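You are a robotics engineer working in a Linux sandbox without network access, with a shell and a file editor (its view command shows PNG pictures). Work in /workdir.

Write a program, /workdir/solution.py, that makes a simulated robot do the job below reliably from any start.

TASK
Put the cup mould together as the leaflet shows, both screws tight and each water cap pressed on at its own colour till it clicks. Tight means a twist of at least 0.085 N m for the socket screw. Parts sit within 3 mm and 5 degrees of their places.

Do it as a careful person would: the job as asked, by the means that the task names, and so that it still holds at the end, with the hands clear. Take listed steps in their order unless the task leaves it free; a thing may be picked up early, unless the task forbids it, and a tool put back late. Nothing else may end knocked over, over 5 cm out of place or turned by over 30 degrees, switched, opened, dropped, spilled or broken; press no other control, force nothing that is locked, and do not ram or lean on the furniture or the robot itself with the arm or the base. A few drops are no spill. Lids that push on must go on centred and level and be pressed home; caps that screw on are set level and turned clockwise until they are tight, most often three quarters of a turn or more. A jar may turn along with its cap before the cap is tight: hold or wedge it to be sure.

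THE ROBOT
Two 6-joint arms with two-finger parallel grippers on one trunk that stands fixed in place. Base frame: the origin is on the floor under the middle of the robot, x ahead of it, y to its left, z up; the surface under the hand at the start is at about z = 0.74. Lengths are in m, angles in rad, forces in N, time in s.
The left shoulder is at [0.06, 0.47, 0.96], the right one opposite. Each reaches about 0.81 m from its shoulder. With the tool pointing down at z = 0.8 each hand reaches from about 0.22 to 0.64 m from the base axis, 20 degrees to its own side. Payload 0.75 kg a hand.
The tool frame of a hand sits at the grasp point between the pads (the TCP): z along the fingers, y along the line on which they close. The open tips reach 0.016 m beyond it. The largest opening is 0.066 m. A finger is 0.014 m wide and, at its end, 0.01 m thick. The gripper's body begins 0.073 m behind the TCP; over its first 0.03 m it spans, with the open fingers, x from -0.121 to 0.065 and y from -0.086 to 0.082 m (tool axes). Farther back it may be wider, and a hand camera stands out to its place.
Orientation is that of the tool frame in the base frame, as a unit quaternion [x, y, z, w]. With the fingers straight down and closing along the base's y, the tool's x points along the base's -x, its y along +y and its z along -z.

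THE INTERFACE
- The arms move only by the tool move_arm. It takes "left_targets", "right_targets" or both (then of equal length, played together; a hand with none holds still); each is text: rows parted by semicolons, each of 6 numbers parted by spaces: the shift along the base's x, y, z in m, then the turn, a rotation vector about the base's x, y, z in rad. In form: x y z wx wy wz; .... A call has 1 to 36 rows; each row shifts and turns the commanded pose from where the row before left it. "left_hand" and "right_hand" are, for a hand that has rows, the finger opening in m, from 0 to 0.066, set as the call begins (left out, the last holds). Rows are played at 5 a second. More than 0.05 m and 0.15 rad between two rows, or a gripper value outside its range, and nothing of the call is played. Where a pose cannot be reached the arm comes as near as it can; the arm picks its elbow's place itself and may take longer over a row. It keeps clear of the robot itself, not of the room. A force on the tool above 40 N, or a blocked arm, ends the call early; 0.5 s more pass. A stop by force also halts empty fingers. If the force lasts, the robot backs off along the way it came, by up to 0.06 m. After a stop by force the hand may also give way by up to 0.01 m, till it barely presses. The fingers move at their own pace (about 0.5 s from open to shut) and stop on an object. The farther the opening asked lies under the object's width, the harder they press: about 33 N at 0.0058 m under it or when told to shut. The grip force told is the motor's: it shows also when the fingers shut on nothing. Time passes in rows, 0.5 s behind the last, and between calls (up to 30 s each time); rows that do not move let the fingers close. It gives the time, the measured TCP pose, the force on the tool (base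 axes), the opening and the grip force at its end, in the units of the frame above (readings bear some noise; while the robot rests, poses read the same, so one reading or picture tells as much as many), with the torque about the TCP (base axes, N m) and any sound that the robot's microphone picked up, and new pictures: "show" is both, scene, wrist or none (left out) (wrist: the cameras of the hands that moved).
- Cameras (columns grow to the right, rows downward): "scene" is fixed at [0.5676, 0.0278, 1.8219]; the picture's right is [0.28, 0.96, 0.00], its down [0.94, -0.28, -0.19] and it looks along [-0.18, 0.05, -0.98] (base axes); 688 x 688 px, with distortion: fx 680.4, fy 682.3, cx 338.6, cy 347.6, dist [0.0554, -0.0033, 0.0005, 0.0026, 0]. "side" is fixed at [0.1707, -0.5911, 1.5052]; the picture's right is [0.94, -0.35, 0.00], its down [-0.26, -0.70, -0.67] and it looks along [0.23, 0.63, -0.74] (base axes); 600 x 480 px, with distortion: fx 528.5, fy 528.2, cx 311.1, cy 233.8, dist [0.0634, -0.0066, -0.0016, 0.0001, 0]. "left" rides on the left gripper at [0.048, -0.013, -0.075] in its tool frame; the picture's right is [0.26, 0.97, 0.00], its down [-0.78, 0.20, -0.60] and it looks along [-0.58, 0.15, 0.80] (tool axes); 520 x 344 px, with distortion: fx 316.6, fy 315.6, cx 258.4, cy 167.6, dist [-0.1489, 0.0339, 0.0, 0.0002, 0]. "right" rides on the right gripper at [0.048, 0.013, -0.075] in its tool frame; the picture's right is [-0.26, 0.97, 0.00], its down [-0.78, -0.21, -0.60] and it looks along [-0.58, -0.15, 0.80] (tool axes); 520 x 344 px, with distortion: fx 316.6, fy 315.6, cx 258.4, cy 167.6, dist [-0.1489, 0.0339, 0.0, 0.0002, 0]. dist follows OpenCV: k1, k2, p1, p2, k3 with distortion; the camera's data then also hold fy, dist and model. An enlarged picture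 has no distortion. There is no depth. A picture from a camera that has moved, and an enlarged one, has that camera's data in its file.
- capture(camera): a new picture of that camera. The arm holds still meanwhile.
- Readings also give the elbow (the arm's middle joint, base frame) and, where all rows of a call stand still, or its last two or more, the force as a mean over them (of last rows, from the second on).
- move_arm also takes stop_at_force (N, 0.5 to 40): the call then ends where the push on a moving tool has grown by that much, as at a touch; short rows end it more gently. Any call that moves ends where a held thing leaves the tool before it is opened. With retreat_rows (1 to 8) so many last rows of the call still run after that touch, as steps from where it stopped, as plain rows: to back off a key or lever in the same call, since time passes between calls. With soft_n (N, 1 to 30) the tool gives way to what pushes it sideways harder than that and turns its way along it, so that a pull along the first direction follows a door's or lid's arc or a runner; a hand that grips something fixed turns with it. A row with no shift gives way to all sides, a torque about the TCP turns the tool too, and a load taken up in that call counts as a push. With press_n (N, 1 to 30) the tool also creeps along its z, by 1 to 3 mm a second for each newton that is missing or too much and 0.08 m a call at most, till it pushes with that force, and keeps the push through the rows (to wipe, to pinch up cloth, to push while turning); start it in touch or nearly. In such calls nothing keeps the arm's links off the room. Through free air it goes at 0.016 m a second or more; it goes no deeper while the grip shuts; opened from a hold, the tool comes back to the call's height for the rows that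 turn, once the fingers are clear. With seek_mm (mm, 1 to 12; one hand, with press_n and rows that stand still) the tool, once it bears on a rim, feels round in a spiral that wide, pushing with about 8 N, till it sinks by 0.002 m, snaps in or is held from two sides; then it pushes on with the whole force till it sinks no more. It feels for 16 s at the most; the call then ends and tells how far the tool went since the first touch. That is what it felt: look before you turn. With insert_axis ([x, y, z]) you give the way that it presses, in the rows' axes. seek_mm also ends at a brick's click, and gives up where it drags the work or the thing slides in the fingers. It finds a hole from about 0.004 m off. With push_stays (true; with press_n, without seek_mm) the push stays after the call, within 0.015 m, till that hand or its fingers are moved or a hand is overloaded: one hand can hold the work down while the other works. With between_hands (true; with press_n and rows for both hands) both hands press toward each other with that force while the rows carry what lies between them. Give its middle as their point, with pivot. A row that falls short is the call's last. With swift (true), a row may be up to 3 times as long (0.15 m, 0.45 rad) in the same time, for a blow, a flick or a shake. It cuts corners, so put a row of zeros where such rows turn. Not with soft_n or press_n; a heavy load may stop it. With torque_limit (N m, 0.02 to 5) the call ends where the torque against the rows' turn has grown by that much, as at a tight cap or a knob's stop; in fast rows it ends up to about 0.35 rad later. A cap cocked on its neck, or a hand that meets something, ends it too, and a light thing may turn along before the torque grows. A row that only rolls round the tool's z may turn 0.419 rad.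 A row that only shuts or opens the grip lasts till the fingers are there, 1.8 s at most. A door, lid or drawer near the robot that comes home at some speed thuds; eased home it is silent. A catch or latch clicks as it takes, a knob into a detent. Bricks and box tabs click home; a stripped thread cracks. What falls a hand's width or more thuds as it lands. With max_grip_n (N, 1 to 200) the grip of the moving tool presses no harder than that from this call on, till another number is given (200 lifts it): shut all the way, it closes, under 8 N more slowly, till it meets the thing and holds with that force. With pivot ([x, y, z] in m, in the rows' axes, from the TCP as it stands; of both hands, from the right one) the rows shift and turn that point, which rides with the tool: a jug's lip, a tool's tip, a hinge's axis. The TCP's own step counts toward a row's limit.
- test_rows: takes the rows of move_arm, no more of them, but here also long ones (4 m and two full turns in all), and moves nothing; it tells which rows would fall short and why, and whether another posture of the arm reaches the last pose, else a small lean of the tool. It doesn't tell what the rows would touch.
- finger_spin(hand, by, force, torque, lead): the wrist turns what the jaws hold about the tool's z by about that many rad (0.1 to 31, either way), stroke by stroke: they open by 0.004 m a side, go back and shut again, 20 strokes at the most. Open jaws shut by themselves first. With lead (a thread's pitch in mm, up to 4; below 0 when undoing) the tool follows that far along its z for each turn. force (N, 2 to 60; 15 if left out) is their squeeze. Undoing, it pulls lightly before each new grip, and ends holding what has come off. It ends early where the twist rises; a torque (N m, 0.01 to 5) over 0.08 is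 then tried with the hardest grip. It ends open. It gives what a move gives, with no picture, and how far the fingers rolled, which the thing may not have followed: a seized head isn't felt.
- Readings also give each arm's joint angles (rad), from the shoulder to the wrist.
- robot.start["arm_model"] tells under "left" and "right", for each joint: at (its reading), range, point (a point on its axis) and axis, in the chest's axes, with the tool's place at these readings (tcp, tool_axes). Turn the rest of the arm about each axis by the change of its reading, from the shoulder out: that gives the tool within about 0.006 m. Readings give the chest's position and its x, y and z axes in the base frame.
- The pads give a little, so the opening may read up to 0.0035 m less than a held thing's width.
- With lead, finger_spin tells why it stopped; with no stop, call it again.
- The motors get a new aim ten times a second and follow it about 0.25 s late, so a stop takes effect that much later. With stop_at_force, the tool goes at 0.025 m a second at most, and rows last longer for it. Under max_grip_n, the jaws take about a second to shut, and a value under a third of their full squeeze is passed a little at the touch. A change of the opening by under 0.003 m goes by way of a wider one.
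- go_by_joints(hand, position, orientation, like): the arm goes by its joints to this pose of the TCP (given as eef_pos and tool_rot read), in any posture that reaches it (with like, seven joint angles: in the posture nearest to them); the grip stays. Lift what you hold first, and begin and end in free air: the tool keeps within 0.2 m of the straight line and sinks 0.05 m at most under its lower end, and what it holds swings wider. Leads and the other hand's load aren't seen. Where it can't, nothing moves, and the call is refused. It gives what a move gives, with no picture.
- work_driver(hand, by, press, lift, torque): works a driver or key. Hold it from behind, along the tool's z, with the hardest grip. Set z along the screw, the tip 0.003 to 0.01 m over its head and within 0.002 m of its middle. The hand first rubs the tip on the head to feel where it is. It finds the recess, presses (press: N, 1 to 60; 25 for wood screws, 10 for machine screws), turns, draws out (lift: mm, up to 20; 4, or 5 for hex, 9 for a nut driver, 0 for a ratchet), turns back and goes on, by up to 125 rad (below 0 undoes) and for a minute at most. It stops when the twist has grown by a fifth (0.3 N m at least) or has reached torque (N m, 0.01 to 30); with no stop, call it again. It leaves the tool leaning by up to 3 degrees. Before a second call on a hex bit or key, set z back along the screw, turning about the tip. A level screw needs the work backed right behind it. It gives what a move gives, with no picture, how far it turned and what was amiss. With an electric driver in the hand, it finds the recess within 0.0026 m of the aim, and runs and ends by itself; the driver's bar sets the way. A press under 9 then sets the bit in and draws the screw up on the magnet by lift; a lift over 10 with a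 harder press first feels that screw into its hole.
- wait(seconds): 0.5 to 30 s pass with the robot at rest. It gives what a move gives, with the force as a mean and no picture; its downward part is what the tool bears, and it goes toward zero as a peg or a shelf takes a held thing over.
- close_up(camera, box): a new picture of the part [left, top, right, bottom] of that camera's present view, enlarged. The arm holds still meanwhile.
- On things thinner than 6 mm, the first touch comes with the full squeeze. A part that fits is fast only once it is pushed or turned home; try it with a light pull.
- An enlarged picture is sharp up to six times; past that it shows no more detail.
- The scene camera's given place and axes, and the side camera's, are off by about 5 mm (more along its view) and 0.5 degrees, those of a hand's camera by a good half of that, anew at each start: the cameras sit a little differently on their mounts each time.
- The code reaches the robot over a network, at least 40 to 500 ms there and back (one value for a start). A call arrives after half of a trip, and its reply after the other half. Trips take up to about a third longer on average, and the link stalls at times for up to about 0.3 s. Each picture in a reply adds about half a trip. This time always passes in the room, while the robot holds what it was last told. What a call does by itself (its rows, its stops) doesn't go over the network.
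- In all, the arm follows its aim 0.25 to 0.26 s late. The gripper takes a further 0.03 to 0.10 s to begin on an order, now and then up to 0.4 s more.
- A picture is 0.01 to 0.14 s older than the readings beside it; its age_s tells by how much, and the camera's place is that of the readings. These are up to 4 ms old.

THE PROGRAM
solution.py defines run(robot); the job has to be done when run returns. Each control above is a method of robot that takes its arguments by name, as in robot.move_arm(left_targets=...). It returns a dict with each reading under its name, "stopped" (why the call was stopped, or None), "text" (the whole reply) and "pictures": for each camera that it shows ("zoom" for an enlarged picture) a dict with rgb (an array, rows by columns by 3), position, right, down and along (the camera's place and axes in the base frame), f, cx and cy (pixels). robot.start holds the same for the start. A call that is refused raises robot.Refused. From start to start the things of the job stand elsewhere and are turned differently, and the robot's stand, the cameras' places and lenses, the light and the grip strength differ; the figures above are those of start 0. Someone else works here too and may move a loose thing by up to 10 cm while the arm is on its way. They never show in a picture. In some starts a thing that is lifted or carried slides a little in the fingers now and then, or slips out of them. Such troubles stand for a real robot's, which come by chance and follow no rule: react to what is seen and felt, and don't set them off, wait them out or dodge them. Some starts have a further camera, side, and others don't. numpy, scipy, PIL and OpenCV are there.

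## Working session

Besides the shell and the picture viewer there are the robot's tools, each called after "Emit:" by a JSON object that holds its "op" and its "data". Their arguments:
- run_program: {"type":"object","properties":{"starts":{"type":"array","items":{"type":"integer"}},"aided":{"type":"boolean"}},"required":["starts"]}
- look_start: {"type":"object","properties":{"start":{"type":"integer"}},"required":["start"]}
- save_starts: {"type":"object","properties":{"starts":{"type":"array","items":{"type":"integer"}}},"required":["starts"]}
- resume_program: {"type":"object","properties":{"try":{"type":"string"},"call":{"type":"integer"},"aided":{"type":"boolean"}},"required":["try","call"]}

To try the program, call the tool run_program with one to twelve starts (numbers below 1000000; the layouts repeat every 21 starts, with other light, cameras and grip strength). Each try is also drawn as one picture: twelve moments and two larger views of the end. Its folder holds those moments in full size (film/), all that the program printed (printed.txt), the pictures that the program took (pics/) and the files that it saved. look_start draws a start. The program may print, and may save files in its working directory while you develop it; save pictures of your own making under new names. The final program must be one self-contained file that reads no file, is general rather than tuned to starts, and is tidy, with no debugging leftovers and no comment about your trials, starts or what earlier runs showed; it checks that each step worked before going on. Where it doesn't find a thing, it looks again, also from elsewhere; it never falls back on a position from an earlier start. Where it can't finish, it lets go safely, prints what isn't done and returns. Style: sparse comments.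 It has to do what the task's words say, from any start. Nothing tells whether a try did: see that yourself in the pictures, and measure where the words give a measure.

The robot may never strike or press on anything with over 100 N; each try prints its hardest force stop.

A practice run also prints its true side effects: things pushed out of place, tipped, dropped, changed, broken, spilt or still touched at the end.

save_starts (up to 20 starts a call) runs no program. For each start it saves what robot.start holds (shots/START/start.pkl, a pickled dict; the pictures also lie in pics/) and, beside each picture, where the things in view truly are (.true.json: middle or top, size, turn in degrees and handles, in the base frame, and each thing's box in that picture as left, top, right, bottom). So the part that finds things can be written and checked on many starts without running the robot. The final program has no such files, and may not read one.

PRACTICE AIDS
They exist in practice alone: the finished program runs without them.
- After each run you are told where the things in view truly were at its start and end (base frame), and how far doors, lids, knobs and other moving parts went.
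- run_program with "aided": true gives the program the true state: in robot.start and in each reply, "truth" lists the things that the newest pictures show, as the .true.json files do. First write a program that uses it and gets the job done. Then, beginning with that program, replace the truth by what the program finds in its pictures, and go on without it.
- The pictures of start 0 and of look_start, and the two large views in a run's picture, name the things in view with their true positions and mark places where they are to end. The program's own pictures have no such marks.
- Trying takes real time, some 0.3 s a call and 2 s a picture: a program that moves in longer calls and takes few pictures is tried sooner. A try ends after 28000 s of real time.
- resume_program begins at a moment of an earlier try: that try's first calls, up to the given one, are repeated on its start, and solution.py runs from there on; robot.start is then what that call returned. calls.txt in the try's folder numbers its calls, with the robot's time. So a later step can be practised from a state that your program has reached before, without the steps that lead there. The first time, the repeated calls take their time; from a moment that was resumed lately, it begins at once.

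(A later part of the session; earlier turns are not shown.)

```bash
cd /workdir; cat src/world.py src/arm.py
```

```text
PLATES = ("stripper", "cavity", "runner")
COUNT = {"stripper": 1, "cavity": 1, "runner": 1, "pillar": 2, "collar": 1, "ring": 2, "insert": 2, "core": 2,
         "red cap": 1, "blue cap": 1, "bush": 1, "screw": 2}
HALF_TURN = pose(rz(np.pi))
RACK_BEHIND = pose(p=(0, 0.137, 0))


class Thing:
    def __init__(self, kind, T):
        self.kind, self.T, self.solids = kind, T, SHAPES[kind]
        self.loose = kind in COUNT
        self.placed = False

    @property
    def body(self):
        return self.solids, self.T

    @property
    def middle(self):
        return apply(self.T, (self.solids[0].lo + self.solids[0].hi) / 2)


def gap(P, bodies):
    """How far each of the points lies from the nearest body, up to 0.05."""
    out = np.full(P.shape[:-1], 0.05)
    for solids, T in bodies:
        local = apply(inv(T), P)
        for s in solids:
            near = ((local > s.lo - 0.05) & (local < s.hi + 0.05)).all(-1)
            if near.any():
                out[near] = np.minimum(out[near], s.gap(local[near]))
    return out


def pose_of(view, bodies):
    """The share of the bodies' edges that shows, and the first body's pose, when they are fitted as one."""
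    T = bodies[0][1]
    D, share, _ = align(view, bodies, [], T[:3, 3], [0.01] * 5 + [0.03], (10, 8, 6, 4, 3, 2, 2))
    return share, D @ T


def colour_fits(kind, warm, red):
    if kind == "red cap":
        return red > 0.2 and red > 0.72 * warm
    if kind == "blue cap":
        return warm < -0.12
    if kind == "stripper":
        return warm < -0.04
    if kind in ("core", "collar"):
        return warm > 0.1 and red < 0.72 * warm
    return -0.08 < warm < (0.45 if kind == "ring" else 0.2)


class World:
    """What stands where. Its frame is the base frame, but for the scene camera's error along the table."""

    def __init__(self, robot):
        self.robot = robot
        self.things = []
        self.corrections = {}

    def bodies(self, *but):
        return [t.body for t in self.things if t not in but]

    def one(self, kind):
        return next(t for t in self.things if t.kind == kind)

    def missing(self):
        return [k for k, n in COUNT.items() if sum(t.kind == k for t in self.things) < n]

    def picture(self, camera, box=None, white=None):
        if box is None:
            view = View(self.robot.capture(camera=camera)["pictures"][camera])
        else:
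            view = View(self.robot.close_up(camera=camera, box=[int(b) for b in box])["pictures"]["zoom"])
        view.T = self.corrections.get(camera, np.eye(4)) @ view.T
        view.white = table_colour(view) if white is None else white
        return view

    def enlarge(self, camera, whole, uv, size):
        size = min(int(size), whole.w)
        extent = np.array([size, size * whole.h // whole.w])
        corner = np.clip(uv - extent / 2, 0, (whole.w, whole.h) - extent).astype(int)
        return self.picture(camera, [*corner, *(corner + extent)], whole.white)

    def mould_view(self, camera, whole, base):
        points = np.vstack([apply(base @ pose(p=(0, y, z)), SHAPES["base"][1].skin) for y, z in ((0, 0.06), (0.09, 0))])
        uv = whole.project(points)
        size = (np.ptp(uv, axis=0) * (1, whole.w / whole.h)).max()
        return self.enlarge(camera, whole, (uv.min(0) + uv.max(0)) / 2, size + 16)

    def tiles(self, camera, whole):
        """Enlarged pictures that cover the table."""
        uv = plan_view(whole, 0.02, 0.02)[0][2:-2, 3:-3].reshape(-1, 2)
        uv = uv[whole.within(uv)]
        size = int(whole.w * 0.00062 / pixel_size(whole, self.one("base").middle))
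        extent = np.array([size, size * whole.h // whole.w])
        counts = np.maximum(np.ceil((np.ptp(uv, axis=0) - 30) / (extent - 30)), 1).astype(int)
        us, vs = (np.linspace(a, b, n) for a, b, n in zip(uv.min(0) + extent / 2, uv.max(0) - extent / 2, counts))
        return [self.enlarge(camera, whole, np.array([u, v]), size) for u in us for v in vs
                if (np.abs(uv - (u, v)) < extent / 2 - 15).all(1).sum() > 6]

    def find_fixtures(self, camera):
        whole = self.picture(camera)
        for guess in flat_search(whole, SHAPES["base"][0], 3):
            view = self.mould_view(camera, whole, guess)
            share, seen = max((pose_of(view, [(SHAPES["base"], guess @ turn)]) for turn in (np.eye(4), HALF_TURN)),
                              key=first)
            if share > 0.55:
                break
        else:
            raise Trouble("the mould's base is not in sight")
        both = pose_of(view, [(SHAPES["base"], seen), (SHAPES["rack"], seen @ RACK_BEHIND)])
        if both[0] > 0.85 * share:
            seen = both[1]
        eye = view.T[:3, 3]
        place = eye + (seen[:3, 3] - eye) * (TABLE - eye[2]) / (seen[2, 3] - eye[2])
        base = pose(rz(np.arctan2(seen[1, 0], seen[0, 0])), place)
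        self.corrections[camera] = base @ inv(seen)
        for v in (whole, view):
            v.T = self.corrections[camera] @ v.T
        warm = tint(view, view.project(apply(base, [[(s * (NIPPLE[0] + 10) * MM, NIPPLE[1] * MM, 0.012) for s in (1, -1)]])))[0]
        self.red_side = 1 if warm[0, 0] > warm[0, 1] else -1
        self.things = [Thing("base", base), Thing("leaflet", find_leaflet(whole, base))]
        tiles = self.tiles(camera, whole)
        for kind, guesses in (("rack", [base @ RACK_BEHIND, *flat_search(whole, SHAPES["rack"][0], 2)]),
                              ("key", [find_key(whole)])):
            fits = [self.try_fit(tiles, kind, T @ turn) for T in guesses for turn in (np.eye(4), HALF_TURN)]
            self.things.append(Thing(kind, max(fits, key=first)[1]))
        return whole, tiles

    def try_fit(self, views, kind, T, others=()):
        """A score for such a thing near T, and the pose in which it fits best."""
        thing, others = Thing(kind, T), [*self.bodies(), *others]
        view = clearest(views, thing.middle)
        thing.T = slide(view, thing.solids, T, others)
        return self.score(view, thing, others), thing.T

    def score(self, view, thing, others):
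        score, sight, colour = match(view, thing.solids, thing.T, others)
        if thing.loose and not colour_fits(thing.kind, *colour):
            return 0.0
        return score * min(1.0, 0.5 + sight)

    def has_room(self, kind, T):
        if kind == "pillar" and np.linalg.norm(self.rack_holes() - T[:3, 3], axis=1).min() < 0.003:
            return all(np.linalg.norm(t.T[:3, 3] - T[:3, 3]) > 0.01 for t in self.things if t.kind == kind)
        return gap(apply(T, SHAPES[kind][0].skin), self.bodies()).min() > -0.0025

    def rack_holes(self):
        rack = self.one("rack")
        return apply(rack.T, [(x, y, 0.004) for x, y, d in rack.solids[0].holes if d > 0.012])

    def accept(self, views, guesses, least, others=()):
        """Takes in the best of the guesses, (kind, pose) pairs, for the things that are missing."""
        fits = [(*self.try_fit(views, kind, T, others), kind) for kind, T in guesses]
        for score, T, kind in sorted(fits, key=lambda f: -f[0]):
            if score > least and kind in self.missing() and self.has_room(kind, T):
                thing = Thing(kind, T)
                if self.score(clearest(views, thing.middle), thing, [*self.bodies(), *others]) > least:
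                    self.things.append(thing)

    def strange_spots(self, views, others):
        """Places on the table near which a picture shows edges that no known thing explains."""
        spots = np.array([(x, y, TABLE) for x in np.arange(*AREA[:, 0], 0.04) for y in np.arange(*AREA[:, 1], 0.04)])
        strange = {}
        for view in views:
            known = np.zeros((view.h, view.w), np.uint8)
            for solids, T in [*self.bodies(), *others]:
                for s in solids:
                    P = apply(inv(view.T) @ T, s.skin)
                    uv = view.pixels(P[(P[:, 2] > 0.01) & (np.hypot(P[:, 0], P[:, 1]) < 1.4 * P[:, 2])])
                    if len(uv) > 2:
                        cv2.fillConvexPoly(known, cv2.convexHull(uv.astype(np.int32)), 1)
            edges = (view.ridges(2).max(0) > 0.45) & (cv2.dilate(known, np.ones((9, 9))) == 0)
            strange[view] = cv2.distanceTransform((~edges).astype(np.uint8), cv2.DIST_L2, 3)
        for spot in spots:
            view = clearest(views, spot + 0.01 * UP)
            uv, reach = view.project(spot + 0.01 * UP), 0.036 / pixel_size(view, spot)
            if view.within(uv, -reach / 2) and view.sample(uv[None, None], strange[view])[0, 0] < reach:
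                yield spot

    def guesses(self, views, kind, poses, count):
        found = [cell_search(clearest(views, T[:3, 3] + 0.015 * UP), SHAPES[kind], T, 0.02) for T in poses]
        out = []
        for score, T in sorted(found, key=lambda f: -f[0]):
            if score > 0.4 and len(out) < count and self.has_room(kind, T):
                if all(np.abs(T - U).max() > 0.004 for _, U in out):
                    out.append((kind, T))
        return out

    def find_parts(self, whole, views, others=(), least=0.55):
        """Looks for the parts that are missing, standing on the table, in the rack or on the mould's base."""
        plates = [k for k in self.missing() if k in PLATES]
        self.accept(views, [(k, T) for k in plates for T in flat_search(whole, SHAPES[k][0], 4)], least, others)
        if "pillar" in self.missing():
            self.accept(views, [("pillar", pose(p=p)) for p in self.rack_holes()], least, others)
        ledge = apply(self.one("base").T, grid((X, 0.12, 0.04), (Y, 0.04, 0.04)) + 0.012 * UP)
        for on_table in (True, False):
            kinds = [k for k in self.missing() if k not in PLATES]
            spots = list(self.strange_spots(views, others)) if on_table and kinds else ledge
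            for group in ([k for k in kinds if k != "screw"], [k for k in kinds if k == "screw"]):
                poses = [pose(p=p) for p in spots]
                self.accept(views, [g for k in group for g in self.guesses(views, k, poses, 6)], least, others)


OPEN = 0.066
PINCH = np.array([0.0041, 0, 0.0125])
TRAVEL = TABLE + 0.185
LOWEST = np.array([-3.0, -1.6, 0.48, -3.0, 0.22, -3.0])
HIGHEST = np.array([3.0, 1.21, 3.0, 3.0, 2.15, 3.0])
BAND = np.array([1.8, 12.5, 6.5, 2.2, 2.8, 3.0]) * 1e-3
GIVE = np.array([0, 2.1, 1.9, 14, 7.7, 0]) * 1e-3
JERK = np.array([0.7, 2.0, 1.3, 0.8, 1.0, 0.8]) * 1e-3
TICK = 1.534e-3
LOCAL = np.array([0.0005] * 3 + [0.0012] * 3)
ERRORS = np.r_[0.02, 0.012, 0.012, 0.06, 0.04, 0.04, [0.007] * 3, [0.002] * 3, LOCAL]


class Trouble(Exception):
    """A step did not work."""


def lever(r):
    """Carries a small motion, shift and turn, over to a point r away."""
    return np.block([[np.eye(3), np.cross(np.eye(3), r).T], [np.zeros((3, 3)), np.eye(3)]])


def small_motion(D, point):
    return np.r_[apply(D, point) - point, rotvec(D[:3, :3])]


def raised(T, height):
    return pose(p=height * UP) @ T


def backed(T, distance):
    return T @ pose(p=-distance * UP)


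def straight(A, B, step):
    x = small_motion(B @ inv(A), A[:3, 3])
    n = 1 + int(max(np.linalg.norm(x[:3]) / step, np.linalg.norm(x[3:]) / 0.11))
    return [motion(x * k / n, A[:3, 3]) @ A for k in range(1, n + 1)]


class Arm:
    """One arm. It learns its joints' friction from the readings, and where the hand truly is from pictures."""

    def __init__(self, robot, side):
        self.robot, self.side, self.reading = robot, side, robot.start
        self.load = self.grip = None
        self.push = 0.0
        self.aim = fk(side, self.q + 0.7 * self.sag(self.q))
        self.band = BAND.copy()
        self.friction_cov = np.array([np.diag([0.004, b / 5]) ** 2 for b in BAND])
        self.errors, self.cov = np.zeros(18), np.diag(ERRORS ** 2)
        told = pose(Rotation.from_quat(self.read("tool_rot")).as_matrix(), self.read("eef_pos"))
        self.mount = inv(told) @ View(robot.start["pictures"][side]).T

    def read(self, name):
        return self.reading[f"{self.side}_{name}"]

    @property
    def q(self):
        return np.delete(self.read("joint angles"), 2) * JOINT_SIGN[self.side]

    @property
    def width(self):
        return self.read("gripper_width")

    def sag(self, q):
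        """How far each joint's aim must lead to bear the weight of the arm and its load, and to push down."""
        T, points, axes = chain(self.side, q)
        load = (MASS.get(self.load.kind, 0) if self.load else 0) - self.push / 9.81
        masses = ((0.8, points[1:3].mean(0), 1), (0.7, points[2:4].mean(0), 2), (1.2, apply(T, -0.12 * UP), 5),
                  (load, apply(T, PINCH), 5))
        return GIVE * sum(9.81 * m * (np.cross(at - points, UP) * axes).sum(1) * (np.arange(6) <= last)
                          for m, at, last in masses)

    def tool(self, q=None):
        e = self.errors
        T = motion(e[6:12], SHOULDER[self.side]) @ fk(self.side, (self.q if q is None else q) + e[:6])
        return motion(e[12:], T[:3, 3]) @ T

    def joints(self, T):
        T = T.copy()
        T[..., :3, 3] -= self.errors[12:15]
        T[..., :3, :3] = rot(-self.errors[15:]) @ T[..., :3, :3]
        return ik(self.side, inv(motion(self.errors[6:12], SHOULDER[self.side])) @ T) - self.errors[:6]

    def reaches(self, T):
        q = self.joints(T)
        return ((q > LOWEST) & (q < HIGHEST)).all(-1) & (q[..., 2] + self.errors[2] > LOWEST[2])

    def slopes(self, q, point):
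        """How the hand moves at the point with each of the hidden errors."""
        to_point = lever(point - fk(self.side, q)[:3, 3])
        return np.hstack([to_point @ jacobian(self.side, q), lever(point - SHOULDER[self.side]), to_point])

    def learn(self, q, point, x, C):
        """Takes in that the hand was seen x, with covariance C, away from where it was thought to be."""
        H = self.slopes(q, point)
        gain = self.cov @ H.T @ np.linalg.inv(H @ self.cov @ H.T + C)
        self.errors = self.errors + gain @ x
        self.cov = self.cov - gain @ H @ self.cov

    def forget(self, before, after):
        keep = np.r_[np.ones(12), np.full(6, np.exp(-np.linalg.norm(after - before) / 0.5))]
        self.errors, self.cov = self.errors * keep, self.cov * np.outer(keep, keep)
        J = jacobian(self.side, after) * (after != before) * 0.3 * TICK
        self.cov[12:, 12:] += np.diag((1 - keep[12:] ** 2) * LOCAL ** 2) + J @ J.T

    def call(self, control, **arguments):
        before = self.q
        self.reading = control(**arguments)
        self.forget(before, self.q)

    def lose_aim(self):
        self.push = 0.0
        self.aim = fk(self.side, self.q + self.sag(self.q))
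        self.friction_cov[:, 0, 0] = (2 * BAND + 0.005) ** 2

    def play(self, aims, opening=None, **options):
        rows = []
        for T in aims:
            x = small_motion(T @ inv(self.aim), self.aim[:3, 3])
            n = 1 + int(max(np.linalg.norm(x[:3]) / 0.049, np.linalg.norm(x[3:]) / 0.148))
            rows += [" ".join(f"{v:.7f}" for v in x / n)] * n
            self.aim = T
        if opening is not None:
            options[f"{self.side}_hand"] = float(np.clip(opening, 0, OPEN))
        for i in range(0, len(rows), 36):
            self.call(self.robot.move_arm, **{f"{self.side}_targets": ";".join(rows[i:i + 36])}, **options)
            if self.reading["stopped"]:
                self.lose_aim()
                raise Trouble(f"the {self.side} arm was stopped: {self.reading['stopped']}")

    def follow(self, path, opening=None, free=True, push=0.0, **options):
        """Goes through these joint angles, each joint's aim leading by what its friction takes."""
        start = last = self.q
        command, way, aims = ik(self.side, self.aim) - self.sag(start), np.zeros(6), []
        self.push = push
        for q in path:
            moves = np.abs(q - last) > 0.3 * TICK
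            way = np.where(moves, np.sign(q - last), way)
            last = np.where(moves, q, last)
            command = np.where(moves, q + way * self.band, command)
            aims.append(fk(self.side, command + self.sag(last)))
        self.play(aims + aims[-1:], opening, **options)
        LOG.append((self.side, free, start, last, way, command, self.q, self.band.copy(), len(path)))  #D
        if free and not push:
            self.learn_friction(command - self.q - way * self.band, way, np.linalg.norm(last - start))

    def learn_friction(self, misses, way, distance):
        command = ik(self.side, self.aim)
        for j, P in enumerate(self.friction_cov):
            P += np.diag([0.003, 0.05 * BAND[j]]) ** 2 * (0.01 + min(distance, 1.5))
            if way[j]:
                h = np.array([1, way[j]])
                gain = P @ h / (h @ P @ h + JERK[j] ** 2)
                command[j] -= gain[0] * misses[j]
                self.band[j] = np.clip(self.band[j] + gain[1] * misses[j], 0.5 * BAND[j], 1.7 * BAND[j])
                P -= np.outer(gain, h @ P)
        self.aim = fk(self.side, command)

    def go(self, poses, opening=None, free=True, **options):
        self.follow([self.joints(T) for T in poses], opening, free, **options)

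    def line(self, T, step=0.02, opening=None, free=True, **options):
        self.go(straight(self.tool(), T, step), opening, free, **options)

    def rub(self, point, push, radius, shift=np.zeros(3)):
        """Pushes down while the point slides by shift and circles. Shoulder and elbow keep their aims."""
        joints = [0, 3, 4, 5]
        J = self.slopes(self.q, point)[:, joints] * np.array([1, 1, 0.3, 0.05, 0.05, 0.08])[:, None]
        steps = np.zeros((6, 3))
        steps[joints] = np.linalg.pinv(J)[:, :3]
        sizes = np.r_[0, 0, 0.5, [1] * 9, 0.5, 0] if radius else np.zeros(3)
        places = [shift * min(1, k / 3) + radius * size * rz(k * np.pi / 4)[:, 0] for k, size in enumerate(sizes)]
        self.follow([self.q + steps @ p for p in places], push=push)

    def relax(self, opening=None):
        self.push = 0.0
        self.play([fk(self.side, self.q + self.sag(self.q))] * 2, opening)

    def set_fingers(self, opening, **options):
        self.play([self.aim] * 2, opening, **options)

    def settle(self, T, point, slack, tries=4):
        """Brings the hand to T, within slack at the point, by as few joints as will do: each adds its own scatter."""
        for attempt in range(tries + 1):
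            error = small_motion(T @ inv(self.tool()), point) / slack
            if np.linalg.norm(error) < 1 or attempt == tries:
                return attempt
            J = self.slopes(self.q, point)[:, :6] / slack[:, None]
            options = []
            for joints in (list(c) for n in range(1, 7) for c in combinations(range(6), n)):
                step = np.zeros(6)
                step[joints] = np.linalg.lstsq(J[:, joints], error, rcond=None)[0]
                options.append((((error - J @ step) ** 2).sum() + ((J * JERK)[:, joints] ** 2).sum(), step))
            self.follow([self.q + min(options, key=first)[1]])

    def polar(self, T):
        """The wrist's bearing and distance from the shoulder, the tool's height, its heading off that bearing, its lean."""
        x, y, _ = wrist(self.side, T)
        bearing, heading = np.arctan2(y, x), np.arctan2(-T[0, 1], T[1, 1])
        lean = np.arctan2(T[:3, 2] @ rz(heading)[:, 0], -T[2, 2])
        return np.array([bearing, np.hypot(x, y), T[2, 3], wrap(heading - bearing), lean])

    def from_polar(self, c):
        R = tool_rot(c[0] + c[3], c[4])
        return pose(R, [*(SHOULDER[self.side] + c[1] * rz(c[0])[:, 0] + HAND * R[:, 2])[:2], c[2]])

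    def over(self, T):
        """The pose at travelling height above T, drawn in where that is out of reach."""
        c = self.polar(T)
        c[2] = max(c[2], TRAVEL)
        while c[1] > 0.5 and not self.reaches(self.from_polar(c + [0, 0.006, 0, 0, 0])):
            c[1] -= 0.003
        return self.from_polar(c)

    def sweep(self, *stations):
        poses = []
        for a, b in zip(stations, stations[1:]):
            d = np.abs(b - a)
            n = 1 + int(max(np.hypot(0.7 * d[0], np.hypot(d[1], d[2])) / 0.04, (d[0] + d[3] + d[4]) / 0.13))
            poses += [self.from_polar(a + (b - a) * k / n) for k in range(1, n + 1)]
        return poses

    def view(self):
        view = View(self.robot.capture(camera=self.side)["pictures"][self.side])
        view.q = self.q
        view.T = self.tool() @ self.mount
        return view

    def own_fingers(self, q=None):
        return fingers(self.width, 1.0), self.tool(q)

    def calibrate_mount(self, views):
        """Finds where the camera truly sits on the hand from the open fingers in its pictures."""
        shape, here = fingers(self.width), np.eye(4)
        shifts, found = grid(*[(e, 0.011, 0.001) for e in np.eye(3)]), []
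        for view in views:
            view.T = self.mount
        E = outline(views[0], shape, here)
        start = shifts[sum(shift_scores(view, E, here, shifts, 3) for view in views).argmax()]
        for view in views:
            D = align(view, [(shape, here)], [], self.mount[:3, 3], [0.003] * 3 + [0.005] * 3, start=np.r_[start, 0, 0, 0])[0]
            found.append(small_motion(D, self.mount[:3, 3]))
        self.mount = inv(motion(np.median(found, 0), self.mount[:3, 3])) @ self.mount

    def locate(self, view, bodies, hiding=(), doubt=0.0):
        """Finds the hand from where known things show in its picture; doubt is how well they are known."""
        view.T = self.tool(view.q) @ self.mount
        eye, hiding = view.T[:3, 3], [self.own_fingers(view.q), *hiding]
        E = scene_outline(view, bodies, hiding, 7)
        if len(E) < 40:
            return 0.0
        H = self.slopes(view.q, eye)
        prior = 4 * H @ self.cov @ H.T + np.diag([(doubt + 0.0004) ** 2] * 3 + [0.001 ** 2] * 3)
        shift, turn = (np.sqrt(np.trace(prior[k, k]) / 3) for k in (slice(3), slice(3, 6)))
        reach = min(0.04, 1.5 * (shift + 0.2 * turn))
        start, reaches = np.zeros(6), (8, 6, 4, 3, 2, 2)
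        if reach > 0.005:
            right, down, along = view.T[:3, :3].T
            shifts = grid((right, reach, 0.003), (down, reach, 0.003), (along, reach / 2, 0.007))
            fits = []
            for spin in grid((along, min(0.11, 1.5 * turn), 0.035)):
                scores = shift_scores(view, E, motion(np.r_[0, 0, 0, spin], eye), shifts, 6)
                fits.append((scores.max(), np.r_[shifts[scores.argmax()], spin]))
            start, reaches = max(fits, key=first)[1], (14, 12, 10, *reaches)
            prior += np.diag([0.003 ** 2] * 3 + [0.015 ** 2] * 3)
        D, share, C = align(view, bodies, hiding, eye, np.linalg.cholesky(prior), reaches, start)
        x = small_motion(inv(D), eye)
        log("   locate", len(E), round(share, 2), (small_motion(inv(D), self.tool(view.q)[:3, 3]) * 1e3).round(1), round(reach * 1e3, 1))  #D
        if share > 0.55:
            self.learn(view.q, eye, x, C + np.diag([doubt ** 2 + 1e-9] * 3 + [(2 * doubt) ** 2 + 1e-8] * 3))
            view.T = self.tool(view.q) @ self.mount
        return share
```

```bash
cd /workdir; cat src/plan.py src/job.py; cat dev/p1.py
```

```text
# For each kind: its width where it is held, the heights over its foot at which the fingertips may end,
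# and the top of the band on which they bear (mm).
HOLD = {"core": (30, [22.5], 30), "ring": (38, [2.5], 9), "pillar": (12, [29, 41], 68), "stripper": (52, [2.5], 10),
        "cavity": (52, [12], 28), "insert": (18, [29.8], 38), "runner": (52, [3], 14), "screw": (10, [16, 18.5], 23.5),
        "bush": (24, [15.5], 24.3), "collar": (48, [2.8], 10.8), "red cap": (22, [6], 17.5), "blue cap": (22, [6], 17.5)}
PAD = np.array([(-6.1, 0, 0), (-0.9, 0, 15.3), (9.1, 0, 15.3), (12.1, 0, 0)]) * MM
LEANS = np.radians([0, 8, 15, 22, 29, 36, 41, 46, 50])
LOOK_BACK = 0.055


def block_points(*sections, step):
    """Points on the skin of a body given by its sections, (y, x0, x1, z0, z1) in mm."""
    sections, P = np.array(sections, float), []
    ys = np.linspace(*sections[[0, -1], 0], 2 + int(np.ptp(sections[:, 0]) / step))
    for y in ys:
        x0, x1, z0, z1 = (np.interp(y, sections[:, 0], c) for c in sections.T[1:])
        xs, zs = (np.linspace(a, b, 2 + int((b - a) / step)) for a, b in ((x0, x1), (z0, z1)))
        P += [(x, y, z) for x in xs for z in zs if x in (x0, x1) or z in (z0, z1) or y in ys[[0, -1]]]
    return np.array(P) * MM


@lru_cache
def hand_points(side, opening, step=7):
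    """Points on the hand's skin, in the tool frame: rail, camera, bracket with its strut, wrist and fingers."""
    camera = 13 if side == "right" else -13
    P = [block_points((-84, -21, 21, -104, -75), (-25, -32, 32, -104, -75), (25, -32, 32, -104, -75),
                      (84, -21, 21, -104, -75), step=step),
         block_points((camera - 12, 32, 66, -99, -74), (camera + 12, 32, 66, -99, -74), step=step),
         block_points((-28, -120, -56, -138, -95), (28, -120, -56, -138, -95), step=1.5 * step),
         block_points((-15, -56, -32, -120, -95), (15, -56, -32, -120, -95), step=step),
         block_points((-33, -36, 36, -235, -104), (33, -36, 36, -235, -104), step=2 * step)]
    sections = np.array([(15.3, -0.9, 9.1, 0, 2.5), (-38, -19, 20, 4.5, 25), (-50, -28, 29, 6, 25), (-75, -24, 24, 6, 26)])
    for z in np.r_[15.3:-8:-0.4 * step, -10:-75:-step]:
        x0, x1, y0, y1 = (np.interp(-z, -sections[:, 0], c) for c in sections.T[1:])
        P.append(np.array([(x, s * (opening / MM / 2 + y), z) for x in np.linspace(x0, x1, 4) for y in (y0, y1)
                           for s in (1, -1)]) * MM)
    return np.vstack(P)


Hold = namedtuple("Hold", "cost lean tool")


def holds(kind):
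    """The ways to hold a part, each with the tool's pose in the part's frame."""
    out = []
    for k, height in enumerate(HOLD[kind][1]):
        for lean in LEANS:
            for shift in (0,) if kind in PLATES else (0, -0.002, 0.002, -0.0035, 0.0035):
                R = tool_rot(0, lean)
                T = pose(R, [shift - R[0] @ PINCH, 0, height * MM - (PAD @ R[2]).min()])
                x, _, z = apply(T, PAD[::-1]).T
                rise = np.interp(0, np.maximum.accumulate(x), z)
                bearing = HOLD[kind][2] * MM - rise
                if bearing > 0.0028:
                    out.append(Hold(5 * lean ** 2 + (shift / 0.0022) ** 2 + 0.5 * k + (0.004 / bearing) ** 2, lean, T))
    return out


HOLDS = {kind: holds(kind) for kind in HOLD}


def yaw_of(T):
    return np.arctan2(T[1, 0], T[0, 0])


def upright(yaw, foot):
    return pose(rz(yaw), foot)


CELL, FAR = 0.003, 0.018
CORNER, CELLS = np.array([0.1, -0.75, TABLE - 0.006]), (270, 500, 92)


@lru_cache(60)
def imprint(solid, place):
    T = np.reshape(place, (4, 4))
    P = apply(T, solid.skin)
    lo, hi = (np.clip((p - CORNER) / CELL, 0, CELLS).astype(int) for p in (P.min(0) - FAR, P.max(0) + FAR + CELL))
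    box = tuple(map(slice, lo, hi))
    cells = CORNER + CELL * np.mgrid[box].reshape(3, -1).T
    return box, solid.gap(apply(inv(T), cells)).reshape(hi - lo).astype(np.float32)


class Room:
    """How far each place over the table lies from the nearest thing, up to FAR."""

    def __init__(self, bodies):
        self.bodies = bodies
        self.field = np.empty(CELLS, np.float32)
        self.field[:] = np.minimum(CORNER[2] - TABLE + CELL * np.arange(CELLS[2]), FAR)
        for solids, T in bodies:
            for box, gaps in (imprint(s, tuple(T.flat)) for s in solids):
                np.minimum(self.field[box], gaps, out=self.field[box])

    def gap(self, P):
        return map_coordinates(self.field, np.moveaxis((P - CORNER) / CELL, -1, 0), order=1, mode="nearest")

    def rise(self, kind, foot):
        """How far a part must be lifted to pass over what stands near it."""
        reach = np.linalg.norm(SHAPES[kind][0].hi[:2]) + 0.03
        P = np.vstack([apply(T, s.skin) for solids, T in self.bodies for s in solids if solids is not SHAPES["leaflet"]])
        return max(P[np.hypot(*(P - foot)[:, :2].T) < reach, 2].max(initial=0) + 0.01 - foot[2], 0.025)


Stance = namedtuple("Stance", "cost yaw opening")
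Plan = namedtuple("Plan", "cost arm hold take put")
NO_PLAN = Plan(np.inf, None, None, None, None)


def strain(arm, poses):
    """A cost for an elbow that is nearly straight and a wrist that is little bent or far rolled."""
    q = arm.joints(poses)
    cost = (np.maximum(0.95 - q[..., 2], 0) / 0.3) ** 2 + (np.maximum(0.55 - q[..., 4], 0) / 0.2) ** 2 + q[..., 5] ** 2 / 3
    return np.where(arm.reaches(poses), cost, np.inf)


def crowding(room, P):
    """A cost for how near points come to things or, less so, to the table; infinite where they touch."""
    height, gaps = P[..., 2] - TABLE, room.gap(P)
    table = np.where(gaps > height - 0.0002, 0.003, 0)
    nearest = (gaps + table).min(-1)
    cost = np.maximum(0.01 / np.maximum(nearest + 0.001, 1e-4) - 0.6, 0) ** 2
    return np.where((nearest > 0.0004) & (height.min(-1) > 0.002), cost, np.inf)


class Stances:
    """The ways for one hand to come at a part that is, or is to be, at T. A plate may be taken askew."""

    def __init__(self, room, arm, kind, T, skews=(0,)):
        foot, width = T[:3, 3], HOLD[kind][0] * MM
        self.room, self.arm, self.kind, self.rise = room, arm, kind, room.rise(kind, foot)
        if kind in PLATES:
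            skin = SHAPES[kind][0].skin
            skews = [s for s in skews if not s or gap(apply(T @ pose(rz(s)), skin), room.bodies).min() > 0.004]
            self.yaws, extra = np.array([(yaw_of(T) + turn + s, 30 * abs(s)) for turn in (0, np.pi) for s in skews]).T
        else:
            self.yaws, extra = yaw_of(room.bodies[0][1]) + np.radians(np.arange(0, 360, 7.5)), 0
        self.openings = [OPEN] if kind in PLATES else [width + 0.014, width + 0.009, width + 0.006]
        tools = np.array([upright(yaw, foot) for yaw in self.yaws]) @ np.array([h.tool for h in HOLDS[kind]])[:, None]
        costs = strain(arm, np.array([tools, raised(tools, self.rise), backed(tools, LOOK_BACK)])).max(0) + extra
        costs[arm.joints(raised(tools, TRAVEL - foot[2]))[..., 4] < LOWEST[4]] = np.inf
        self.tools, self.costs, self.bounds, self.known = tools, costs, costs.copy(), {}
        fit = costs < np.inf
        self.bounds[fit] += crowding(room, apply_each(tools[fit], hand_points(arm.side, self.openings[-1], 30)))

    def best(self, h):
        """The best stance with hold h."""
        if h not in self.known:
            best = Stance(np.inf, 0, OPEN)
            for y in np.argsort(self.bounds[h])[:12]:
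                if self.bounds[h, y] < best.cost - 0.5:
                    best = min(best, self.closely(h, y))
            self.known[h] = best
        return self.known[h]

    def closely(self, h, y):
        tool, found = self.tools[h, y], []
        way = [raised(tool, z) for z in (0, 0.006, self.rise / 2, self.rise)] + [backed(tool, d) for d in (0.012, 0.03)]
        way = np.array(way + [raised(backed(tool, LOOK_BACK), z) for z in (0, 0.04)])
        for k, opening in enumerate(self.openings):
            crowded = crowding(self.room, apply_each(way, hand_points(self.arm.side, opening)).reshape(-1, 3))
            found.append(Stance(self.costs[h, y] + crowded + k * k, self.yaws[y], opening))
            if crowded < 1.5:
                break
        return min(found)


def carry(takes, puts, best=NO_PLAN):
    """The best plan that joins the two, if it beats the one given."""
    kind = takes.kind
    bounds = np.array([hold.cost for hold in HOLDS[kind]]) + takes.bounds.min(1) + 1.5 * puts.bounds.min(1)
    for h in np.argsort(bounds):
        if bounds[h] < 0.85 * best.cost - 0.5 and takes.best(h).cost < np.inf:
            hold, take, put = HOLDS[kind][h], takes.best(h), puts.best(h)
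            best = min(best, Plan(hold.cost + take.cost + 1.5 * put.cost, takes.arm, hold, take, put), key=first)
    return best


# In the leaflet's order: the part, its places (mm, the mould's axes), the height of its foot there,
# and the heights at which it meets a rim on the way down.
STEPS = [("core", [(30, 0), (-30, 0)], 12, 32),
         ("ring", [(30, 0), (-30, 0)], 32, 54),
         ("pillar", [(72, 0), (-72, 0)], 12, 32),
         ("stripper", [(0, 0)], 32, 82),
         ("cavity", [(0, 0)], 42, 82),
         ("insert", [(30, 0), (-30, 0)], 42, 70),
         ("runner", [(0, 0)], 70, 82),
         ("screw", [(57, 17), (-57, -17)], 70, 84),
         ("bush", [(0, 0)], 70.5, 84),
         ("collar", [(0, 0)], 84, 96),
         ("red cap", [(112, -36)], 12, 28),
         ("blue cap", [(-112, -36)], 12, 28)]
COARSE = np.array([0.002, 0.002, 0.001, 0.03, 0.03, 0.03])
FINE = np.array([0.0005, 0.0005, 0.0015, 0.012, 0.012, 0.05])


class Job:
    def __init__(self, robot):
        self.robot = robot
        self.world = World(robot)
        self.arms = [Arm(robot, side) for side in ("left", "right")]
        self.out = list(self.arms)

    def route(self, arm, T):
        """A way up, across at travelling height and down to T that is within reach and clear of things."""
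        here = arm.tool()
        a, b = arm.polar(arm.over(here)), arm.polar(arm.over(T))
        P = HAND_BODY if arm.load is None else np.vstack([HAND_BODY, apply(arm.grip, arm.load.solids[0].skin)])
        P = np.vstack([P, TIP])
        choices = [[]] + [[np.r_[c[0], r, c[2:]] for c in (a, b)] for r in (0.5, 0.43, 0.36)]
        choices += [[np.r_[c[0], 0.4, c[2:4], 0] for c in (a, b)]]
        for via in choices:
            across = arm.sweep(a, *via, b)
            swept = np.array([apply(U, P) for U in across])
            if all(map(arm.reaches, across)) and gap(swept, self.world.bodies(arm.load)).min() > 0.012:
                return arm.sweep(arm.polar(here), a) + across + arm.sweep(b, arm.polar(T))[:-1] + [T]
        raise Trouble(f"no way for the {arm.side} arm")

    def travel(self, arm, T, opening=None):
        for other in self.out[:]:
            if other is not arm:
                self.park(other)
        self.out = [arm]
        arm.go(self.route(arm, T), opening)

    def park(self, arm):
        s = np.sign(SHOULDER[arm.side][1])
        arm.go(self.route(arm, pose(tool_rot(0.9 * s), (0.22, 0.68 * s, 0.98))))
        self.out.remove(arm)

    def lookout(self, arm, point, turn, lean):
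        """A pose at travelling height from which the hand's camera looks at the point, or as near as it gets."""
        bearing = np.arctan2(*(point - SHOULDER[arm.side])[1::-1])
        R = tool_rot(bearing + turn, lean)
        eye, along = R @ arm.mount[:3, 3], R @ rot((0, 0.1, 0)) @ arm.mount[:3, 2]
        return arm.over(pose(R, point - eye - along * (point[2] - TRAVEL - eye[2]) / along[2]))

    def calibrate(self, arm):
        world, views = self.world, []
        centre = world.one("base").middle
        own = min((t.middle for t in world.things if t.loose), key=lambda p: abs(p[1] - 0.8 * SHOULDER[arm.side][1]))
        for point, turn, lean in ((own, 0, 0), (centre, 0, 0.05), (centre, 0.7, 0.15), (centre, -0.7, 0.15), (centre, 0, 0.4)):
            T = self.lookout(arm, point, turn, lean)
            if arm.reaches(T):
                self.travel(arm, T, OPEN)
                views.append(arm.view())
        arm.calibrate_mount(views)
        bodies = world.bodies(world.one("leaflet"))
        shares = [arm.locate(view, bodies, doubt=0.0003) for view in views[1:] + views[:1]]
        if sum(share > 0.55 for share in shares) < 2:
            raise Trouble(f"the {arm.side} hand's camera does not find the mould")

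    def look_at(self, arm, thing):
        """Sets a standing part's place right from the hand's picture."""
        world, view = self.world, arm.view()
        others = world.bodies(thing, world.one("leaflet"))
        arm.locate(view, [*others, thing.body], doubt=0.001)
        others.append(arm.own_fingers())
        T = slide(view, thing.solids, thing.T, others, 9)
        score = match(view, thing.solids, T, others)[0]
        log("   seen", thing.kind, round(score, 2), ((T - thing.T)[:3, 3] * 1e3).round(1))  #D
        if score < 0.45:
            raise Trouble(f"the {thing.kind} is not where it was")
        thing.T = T

    def take(self, thing, plan):
        arm, kind, hold = plan.arm, thing.kind, tool_on(thing.kind, plan.lean)
        self.travel(arm, backed(upright(plan.take.yaw, thing.T[:3, 3]) @ hold, LOOK_BACK), plan.take.opening)
        planned = yaw_of(thing.T)
        self.look_at(arm, thing)
        turned = wrap(yaw_of(thing.T) - planned) if kind in PLATES else 0
        part = upright(plan.take.yaw + turned, thing.T[:3, 3])
        tool = part @ hold
        arm.line(backed(tool, 0.02))
        arm.line(backed(tool, 0.003), 0.006)
        n = arm.settle(tool, apply(tool, PINCH), COARSE)
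        log("   at grasp", n, (small_motion(arm.tool() @ inv(tool), apply(tool, PINCH)) * 1e3).round(1))  #D
        arm.set_fingers(0)
        log("   gripped", arm.width, arm.read("gripper_force"), (small_motion(arm.tool() @ inv(tool), apply(tool, PINCH)) * 1e3).round(1))  #D
        if not -0.0045 < arm.width - HOLD[kind][1] * MM < 0.002:
            raise Trouble(f"the fingers missed the {kind}")
        grip = inv(arm.tool()) @ part
        grip = pose(inv(hold)[:3, :3], grip[:3, 3] * (1, 0, 1))
        arm.load, arm.grip, arm.first_grip = thing, grip, grip
        rise = rise_to_clear(kind, part[:3, 3], self.world.bodies(thing))
        arm.line(raised(arm.tool(), rise), 0.01)
        log("   lifted", arm.width, arm.read("contact_force"))  #D
        self.check_grip(arm, arm.view())

    def check_grip(self, arm, view):
        """Measures how the part sits in the fingers, and gives the share of its edges that show there."""
        thing, tool = arm.load, arm.tool()
        held, pinch, across = tool @ arm.grip, apply(tool, PINCH), tool[:3, 1]
        up = held[:3, 2]
        ahead = np.cross(across, up)
        shifts = [0.0008 * ahead, 0.0001 * across, 0.0004 * up]
        turns = [0.002 * ahead, 0.015 * across, (0.003 if thing.kind in PLATES else 1e-6) * up]
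        spread = np.array([np.r_[s, 0, 0, 0] for s in shifts] + [np.r_[0, 0, 0, t] for t in turns]).T

        def fit(reaches, tilt=0.0):
            return align(view, [(thing.solids, held)], [arm.own_fingers()], pinch, spread, reaches,
                         np.r_[0, 0, 0, tilt * across], 2.0)[1::-1]

        share, D = fit((3, 2, 2))
        if share < 0.8:
            other = max((fit((10, 8, 6, 4, 3, 2, 2), tilt) for tilt in (0, -0.06, 0.06)), key=first)
            if other[0] > share + 0.05:
                share, D = other
        thing.T = D @ held
        arm.grip = inv(tool) @ thing.T
        x = small_motion(inv(arm.first_grip) @ arm.grip, np.zeros(3))  #D
        log("   in hand", round(share, 2), (x[:3] * 1e3).round(2), np.degrees(x[3:]).round(2))  #D
        return share

    def mould(self):
        return [t.body for t in self.world.things if t.placed or t.kind in ("base", "rack")]

    def sight(self, arm):
        view = arm.view()
        self.check_grip(arm, view)
        loose = [t.body for t in self.world.things if t.loose and not t.placed]
        share = arm.locate(view, self.mould(), loose)
        top = self.top()
        if top.loose:
            others = [*self.world.bodies(top), arm.own_fingers()]
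            D, seen, _ = align(view, [top.body], others, top.T[:3, 3], [4e-4, 4e-4, 1e-6, 1e-6, 1e-6, 0.002], (3, 2, 2))
            if seen > 0.6:
                top.T = D @ top.T
            log("   top", round(seen, 2), ((top.T - self.world.one("base").T)[:2, 3] * 1e3).round(2))  #D
        return share

    def top(self):
        """The plate that lies uppermost, or the base."""
        return max((t for t in self.world.things if t.kind == "base" or t.placed and t.kind in PLATES), key=lambda t: t.T[2, 3])

    def held(self, arm):
        return arm.tool() @ arm.grip

    def off(self, arm, goal):
        x = small_motion(inv(goal) @ self.held(arm), np.zeros(3))
        return np.r_[x[:3] * 1e3, np.degrees(x[3:])].round(2)

    def put(self, plan, goal, rim):
        arm, thing = plan.arm, plan.arm.load
        host = self.world.one("base") if thing.kind in PLATES or "cap" in thing.kind else self.top()
        level = upright(yaw_of(self.world.one("base").T) + np.pi * round((yaw_of(host.T) - yaw_of(self.world.one("base").T)) / np.pi), [*self.world.one("base").T[:2, 3], host.T[2, 3]])
        seat = inv(level) @ upright(plan.put.yaw, goal[:3, 3])
        slack = FINE * (1, 1, 1, 1, 1, 0.12) * 1.5 if thing.kind in PLATES else FINE

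        def at(height):
            return raised(host.T @ seat, height) @ inv(arm.grip)

        def off():
            return (self.held(arm) - host.T @ seat)[:3, 3]

        rise = rise_to_clear(thing.kind, goal[:3, 3], self.world.bodies(thing))
        self.travel(arm, at(max(rise, rim + 0.01)))
        self.sight(arm)
        for attempt in range(9):
            if attempt % 3 == 0:
                arm.line(at(rim + 0.006), 0.008, free=attempt == 0)
                self.sight(arm)
                log("   hover", self.off(arm, host.T @ seat))  #D
                arm.settle(at(rim + 0.004), goal[:3, 3] + rim * UP, slack, 2)
                log("   ready", self.off(arm, host.T @ seat))  #D
                arm.line(at(rim - 0.0005), 0.002, free=False)
                log("   touch", self.off(arm, host.T @ seat), arm.read("contact_force"))  #D
            else:
                self.sight(arm)
                log("   stuck at", self.off(arm, host.T @ seat))  #D
            arm.rub(self.held(arm)[:3, 3], 6 + attempt % 3, 0.001 + 0.0005 * attempt, -off() * (1, 1, 0))
            log("   rubbed", self.off(arm, host.T @ seat), arm.read("contact_force"), arm.reading["text"][-200:] if "lick" in arm.reading["text"] else "")  #D
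            if off()[2] < rim - 0.003:
                break
        else:
            raise Trouble(f"the {thing.kind} does not go in")
        for push in (6, 10, 14, 18, 22):
            height = np.inf
            while 0.001 < off()[2] < height - 0.004:
                height = off()[2]
                arm.line(at(max(height - 0.02, 0)), 0.003, free=False)
                log("   down", self.off(arm, host.T @ seat), arm.read("contact_force"), arm.reading["text"][-200:] if "lick" in arm.reading["text"] else "")  #D
            arm.rub(self.held(arm)[:3, 3], push, 0.0001 * (push - 6))
            log("   pressed", push, self.off(arm, host.T @ seat), arm.read("contact_force"), arm.reading["text"][-200:] if "lick" in arm.reading["text"] else "")  #D
            if off()[2] < 0.001:
                break
        thing.T, thing.placed, arm.load = host.T @ seat, True, None
        arm.relax()
        arm.set_fingers(plan.put.opening)
        log("   let go", self.off(arm, host.T @ seat))  #D
        arm.line(backed(arm.tool(), 0.04), 0.01)
        view = arm.view()
        arm.locate(view, [b for b in self.mould() if b[1] is not thing.T], [thing.body])
        others = [*self.world.bodies(thing), arm.own_fingers()]
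        D, share, C = align(view, [thing.body], others, goal[:3, 3], [0.0005, 0.0005, 0.004, 0.01, 0.01, 0.005], (12, 8, 6, 4, 3, 2, 2))
        log("   placed", round(share, 2), (small_motion(D, goal[:3, 3]) * 1e3).round(1))  #D

    def step(self, kind, places, foot, rim):
        world = self.world
        base = world.one("base").T
        goals = [base @ pose(p=np.r_[place, foot] * MM) for place in places]
        while True:
            goals = [G for G in goals if not any(t.placed and t.kind == kind and np.linalg.norm((t.T - G)[:2, 3]) < 0.01 for t in world.things)]
            if not goals:
                return
            checkpoint(self)  #D
            options = [(plan, thing, G) for thing in world.things if thing.kind == kind and not thing.placed
                       for G in goals for arm in self.arms for plan in plans(world, arm, thing, G)[:1]]
            if not options:
                raise Trouble(f"no way to reach the {kind}")
            plan, thing, goal = min(options, key=lambda o: o[0].cost)
            log(kind, plan.arm.side, np.degrees(plan.lean).round(), plan.take, plan.put, thing.T[:3, 3], goal[:3, 3])  #D
            self.take(thing, plan)
            self.put(plan, goal, (rim - foot) * MM)

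    def prepare(self):
        for arm in self.arms:
            self.park(arm)
        self.world.find_parts(*self.world.find_fixtures("scene"))
        log("missing", self.world.missing())  #D
        for arm in self.arms:
            self.calibrate(arm)
exec(open('dev/geo.py').read())
import time
class R: pass
LEAF=pickle.load(open('my/leaf.pkl','rb'))
def mkworld(i):
    w=World(None); B=true_base(i); w.things=[Thing('base',B),Thing('rack',B@RACK_BEHIND),Thing('key',B@pose(p=(.24,.135,0))),Thing('leaflet',LEAF[i][0] if i not in (4,11,13) else B@pose(p=(0,.27,0)))]
    w.things+=[Thing(k,T) for k,T in truth(i)]
    if i not in (4,11,13) and w.has_room('red cap',LEAF[i][1]): w.things.append(Thing('red cap',LEAF[i][1]))
    return w
def mkarms(i):
    r=R(); r.start=pickle.load(open(f'shots/{i}/start.pkl','rb')); return [Arm(r,s) for s in('left','right')]
ORDER=[("core",(30,0),12),("ring",(30,0),32),("pillar",(72,0),12),("stripper",None,32),("cavity",None,42),("insert",(30,0),42),("runner",None,70),("screw",(57,17),70),("bush",None,70.5),("collar",None,84),("red cap",(112,-36),12),("blue cap",(-112,-36),12)]
if __name__=='__main__' and sys.argv[0].endswith('p1.py'):
  for i in map(int,sys.argv[1:]):
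    arms=mkarms(i); w=mkworld(i); B=w.one('base').T; t0=time.time(); out=[]
    for kind,xy,z in ORDER:
        goals=[B@pose(p=np.r_[np.array(xy or (0,0))*s,z]*MM) for s in ((1,-1) if COUNT[kind]==2 else (1,))]
        while goals:
            ts=[t for t in w.things if t.kind==kind and not t.placed]
            if not ts: break
            c=[];tk={}
            for t in ts:
                room=Room(w.bodies(t))
                for a in arms:
                    takes=Stances(room,a,kind,t.T,np.radians([0,8,-8,16,-16])); tk.setdefault(t,[]).append(takes)
                    if takes.bounds.min()<np.inf: c+=[(carry(takes,Stances(room,a,kind,G)),t,g) for g,G in enumerate(goals)]
            c.append((NO_PLAN,ts[0],0))
            p,t,g=min(c,key=lambda c:c[0].cost)
            if p.cost<np.inf: out.append(f'{kind}:{p.arm.side[0]}{np.degrees(p.hold.lean):.0f}/{p.take.cost:.0f}/{p.put.cost:.0f}') if p.cost>14 else 0
            else: tk={t:min(S.best(h).cost+H.cost for S in v for h,H in enumerate(HOLDS[kind])) for t,v in tk.items()}; t=min(ts,key=tk.get); out.append(f'{kind}:RELAY{tk[t]:.0f}{(inv(B)@t.T)[:2,3]*1e3}')
            t.T=goals.pop(g); t.placed=True
    print(i,B[:2,3].round(2),' '.join(out),round(time.time()-t0),flush=True)
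```

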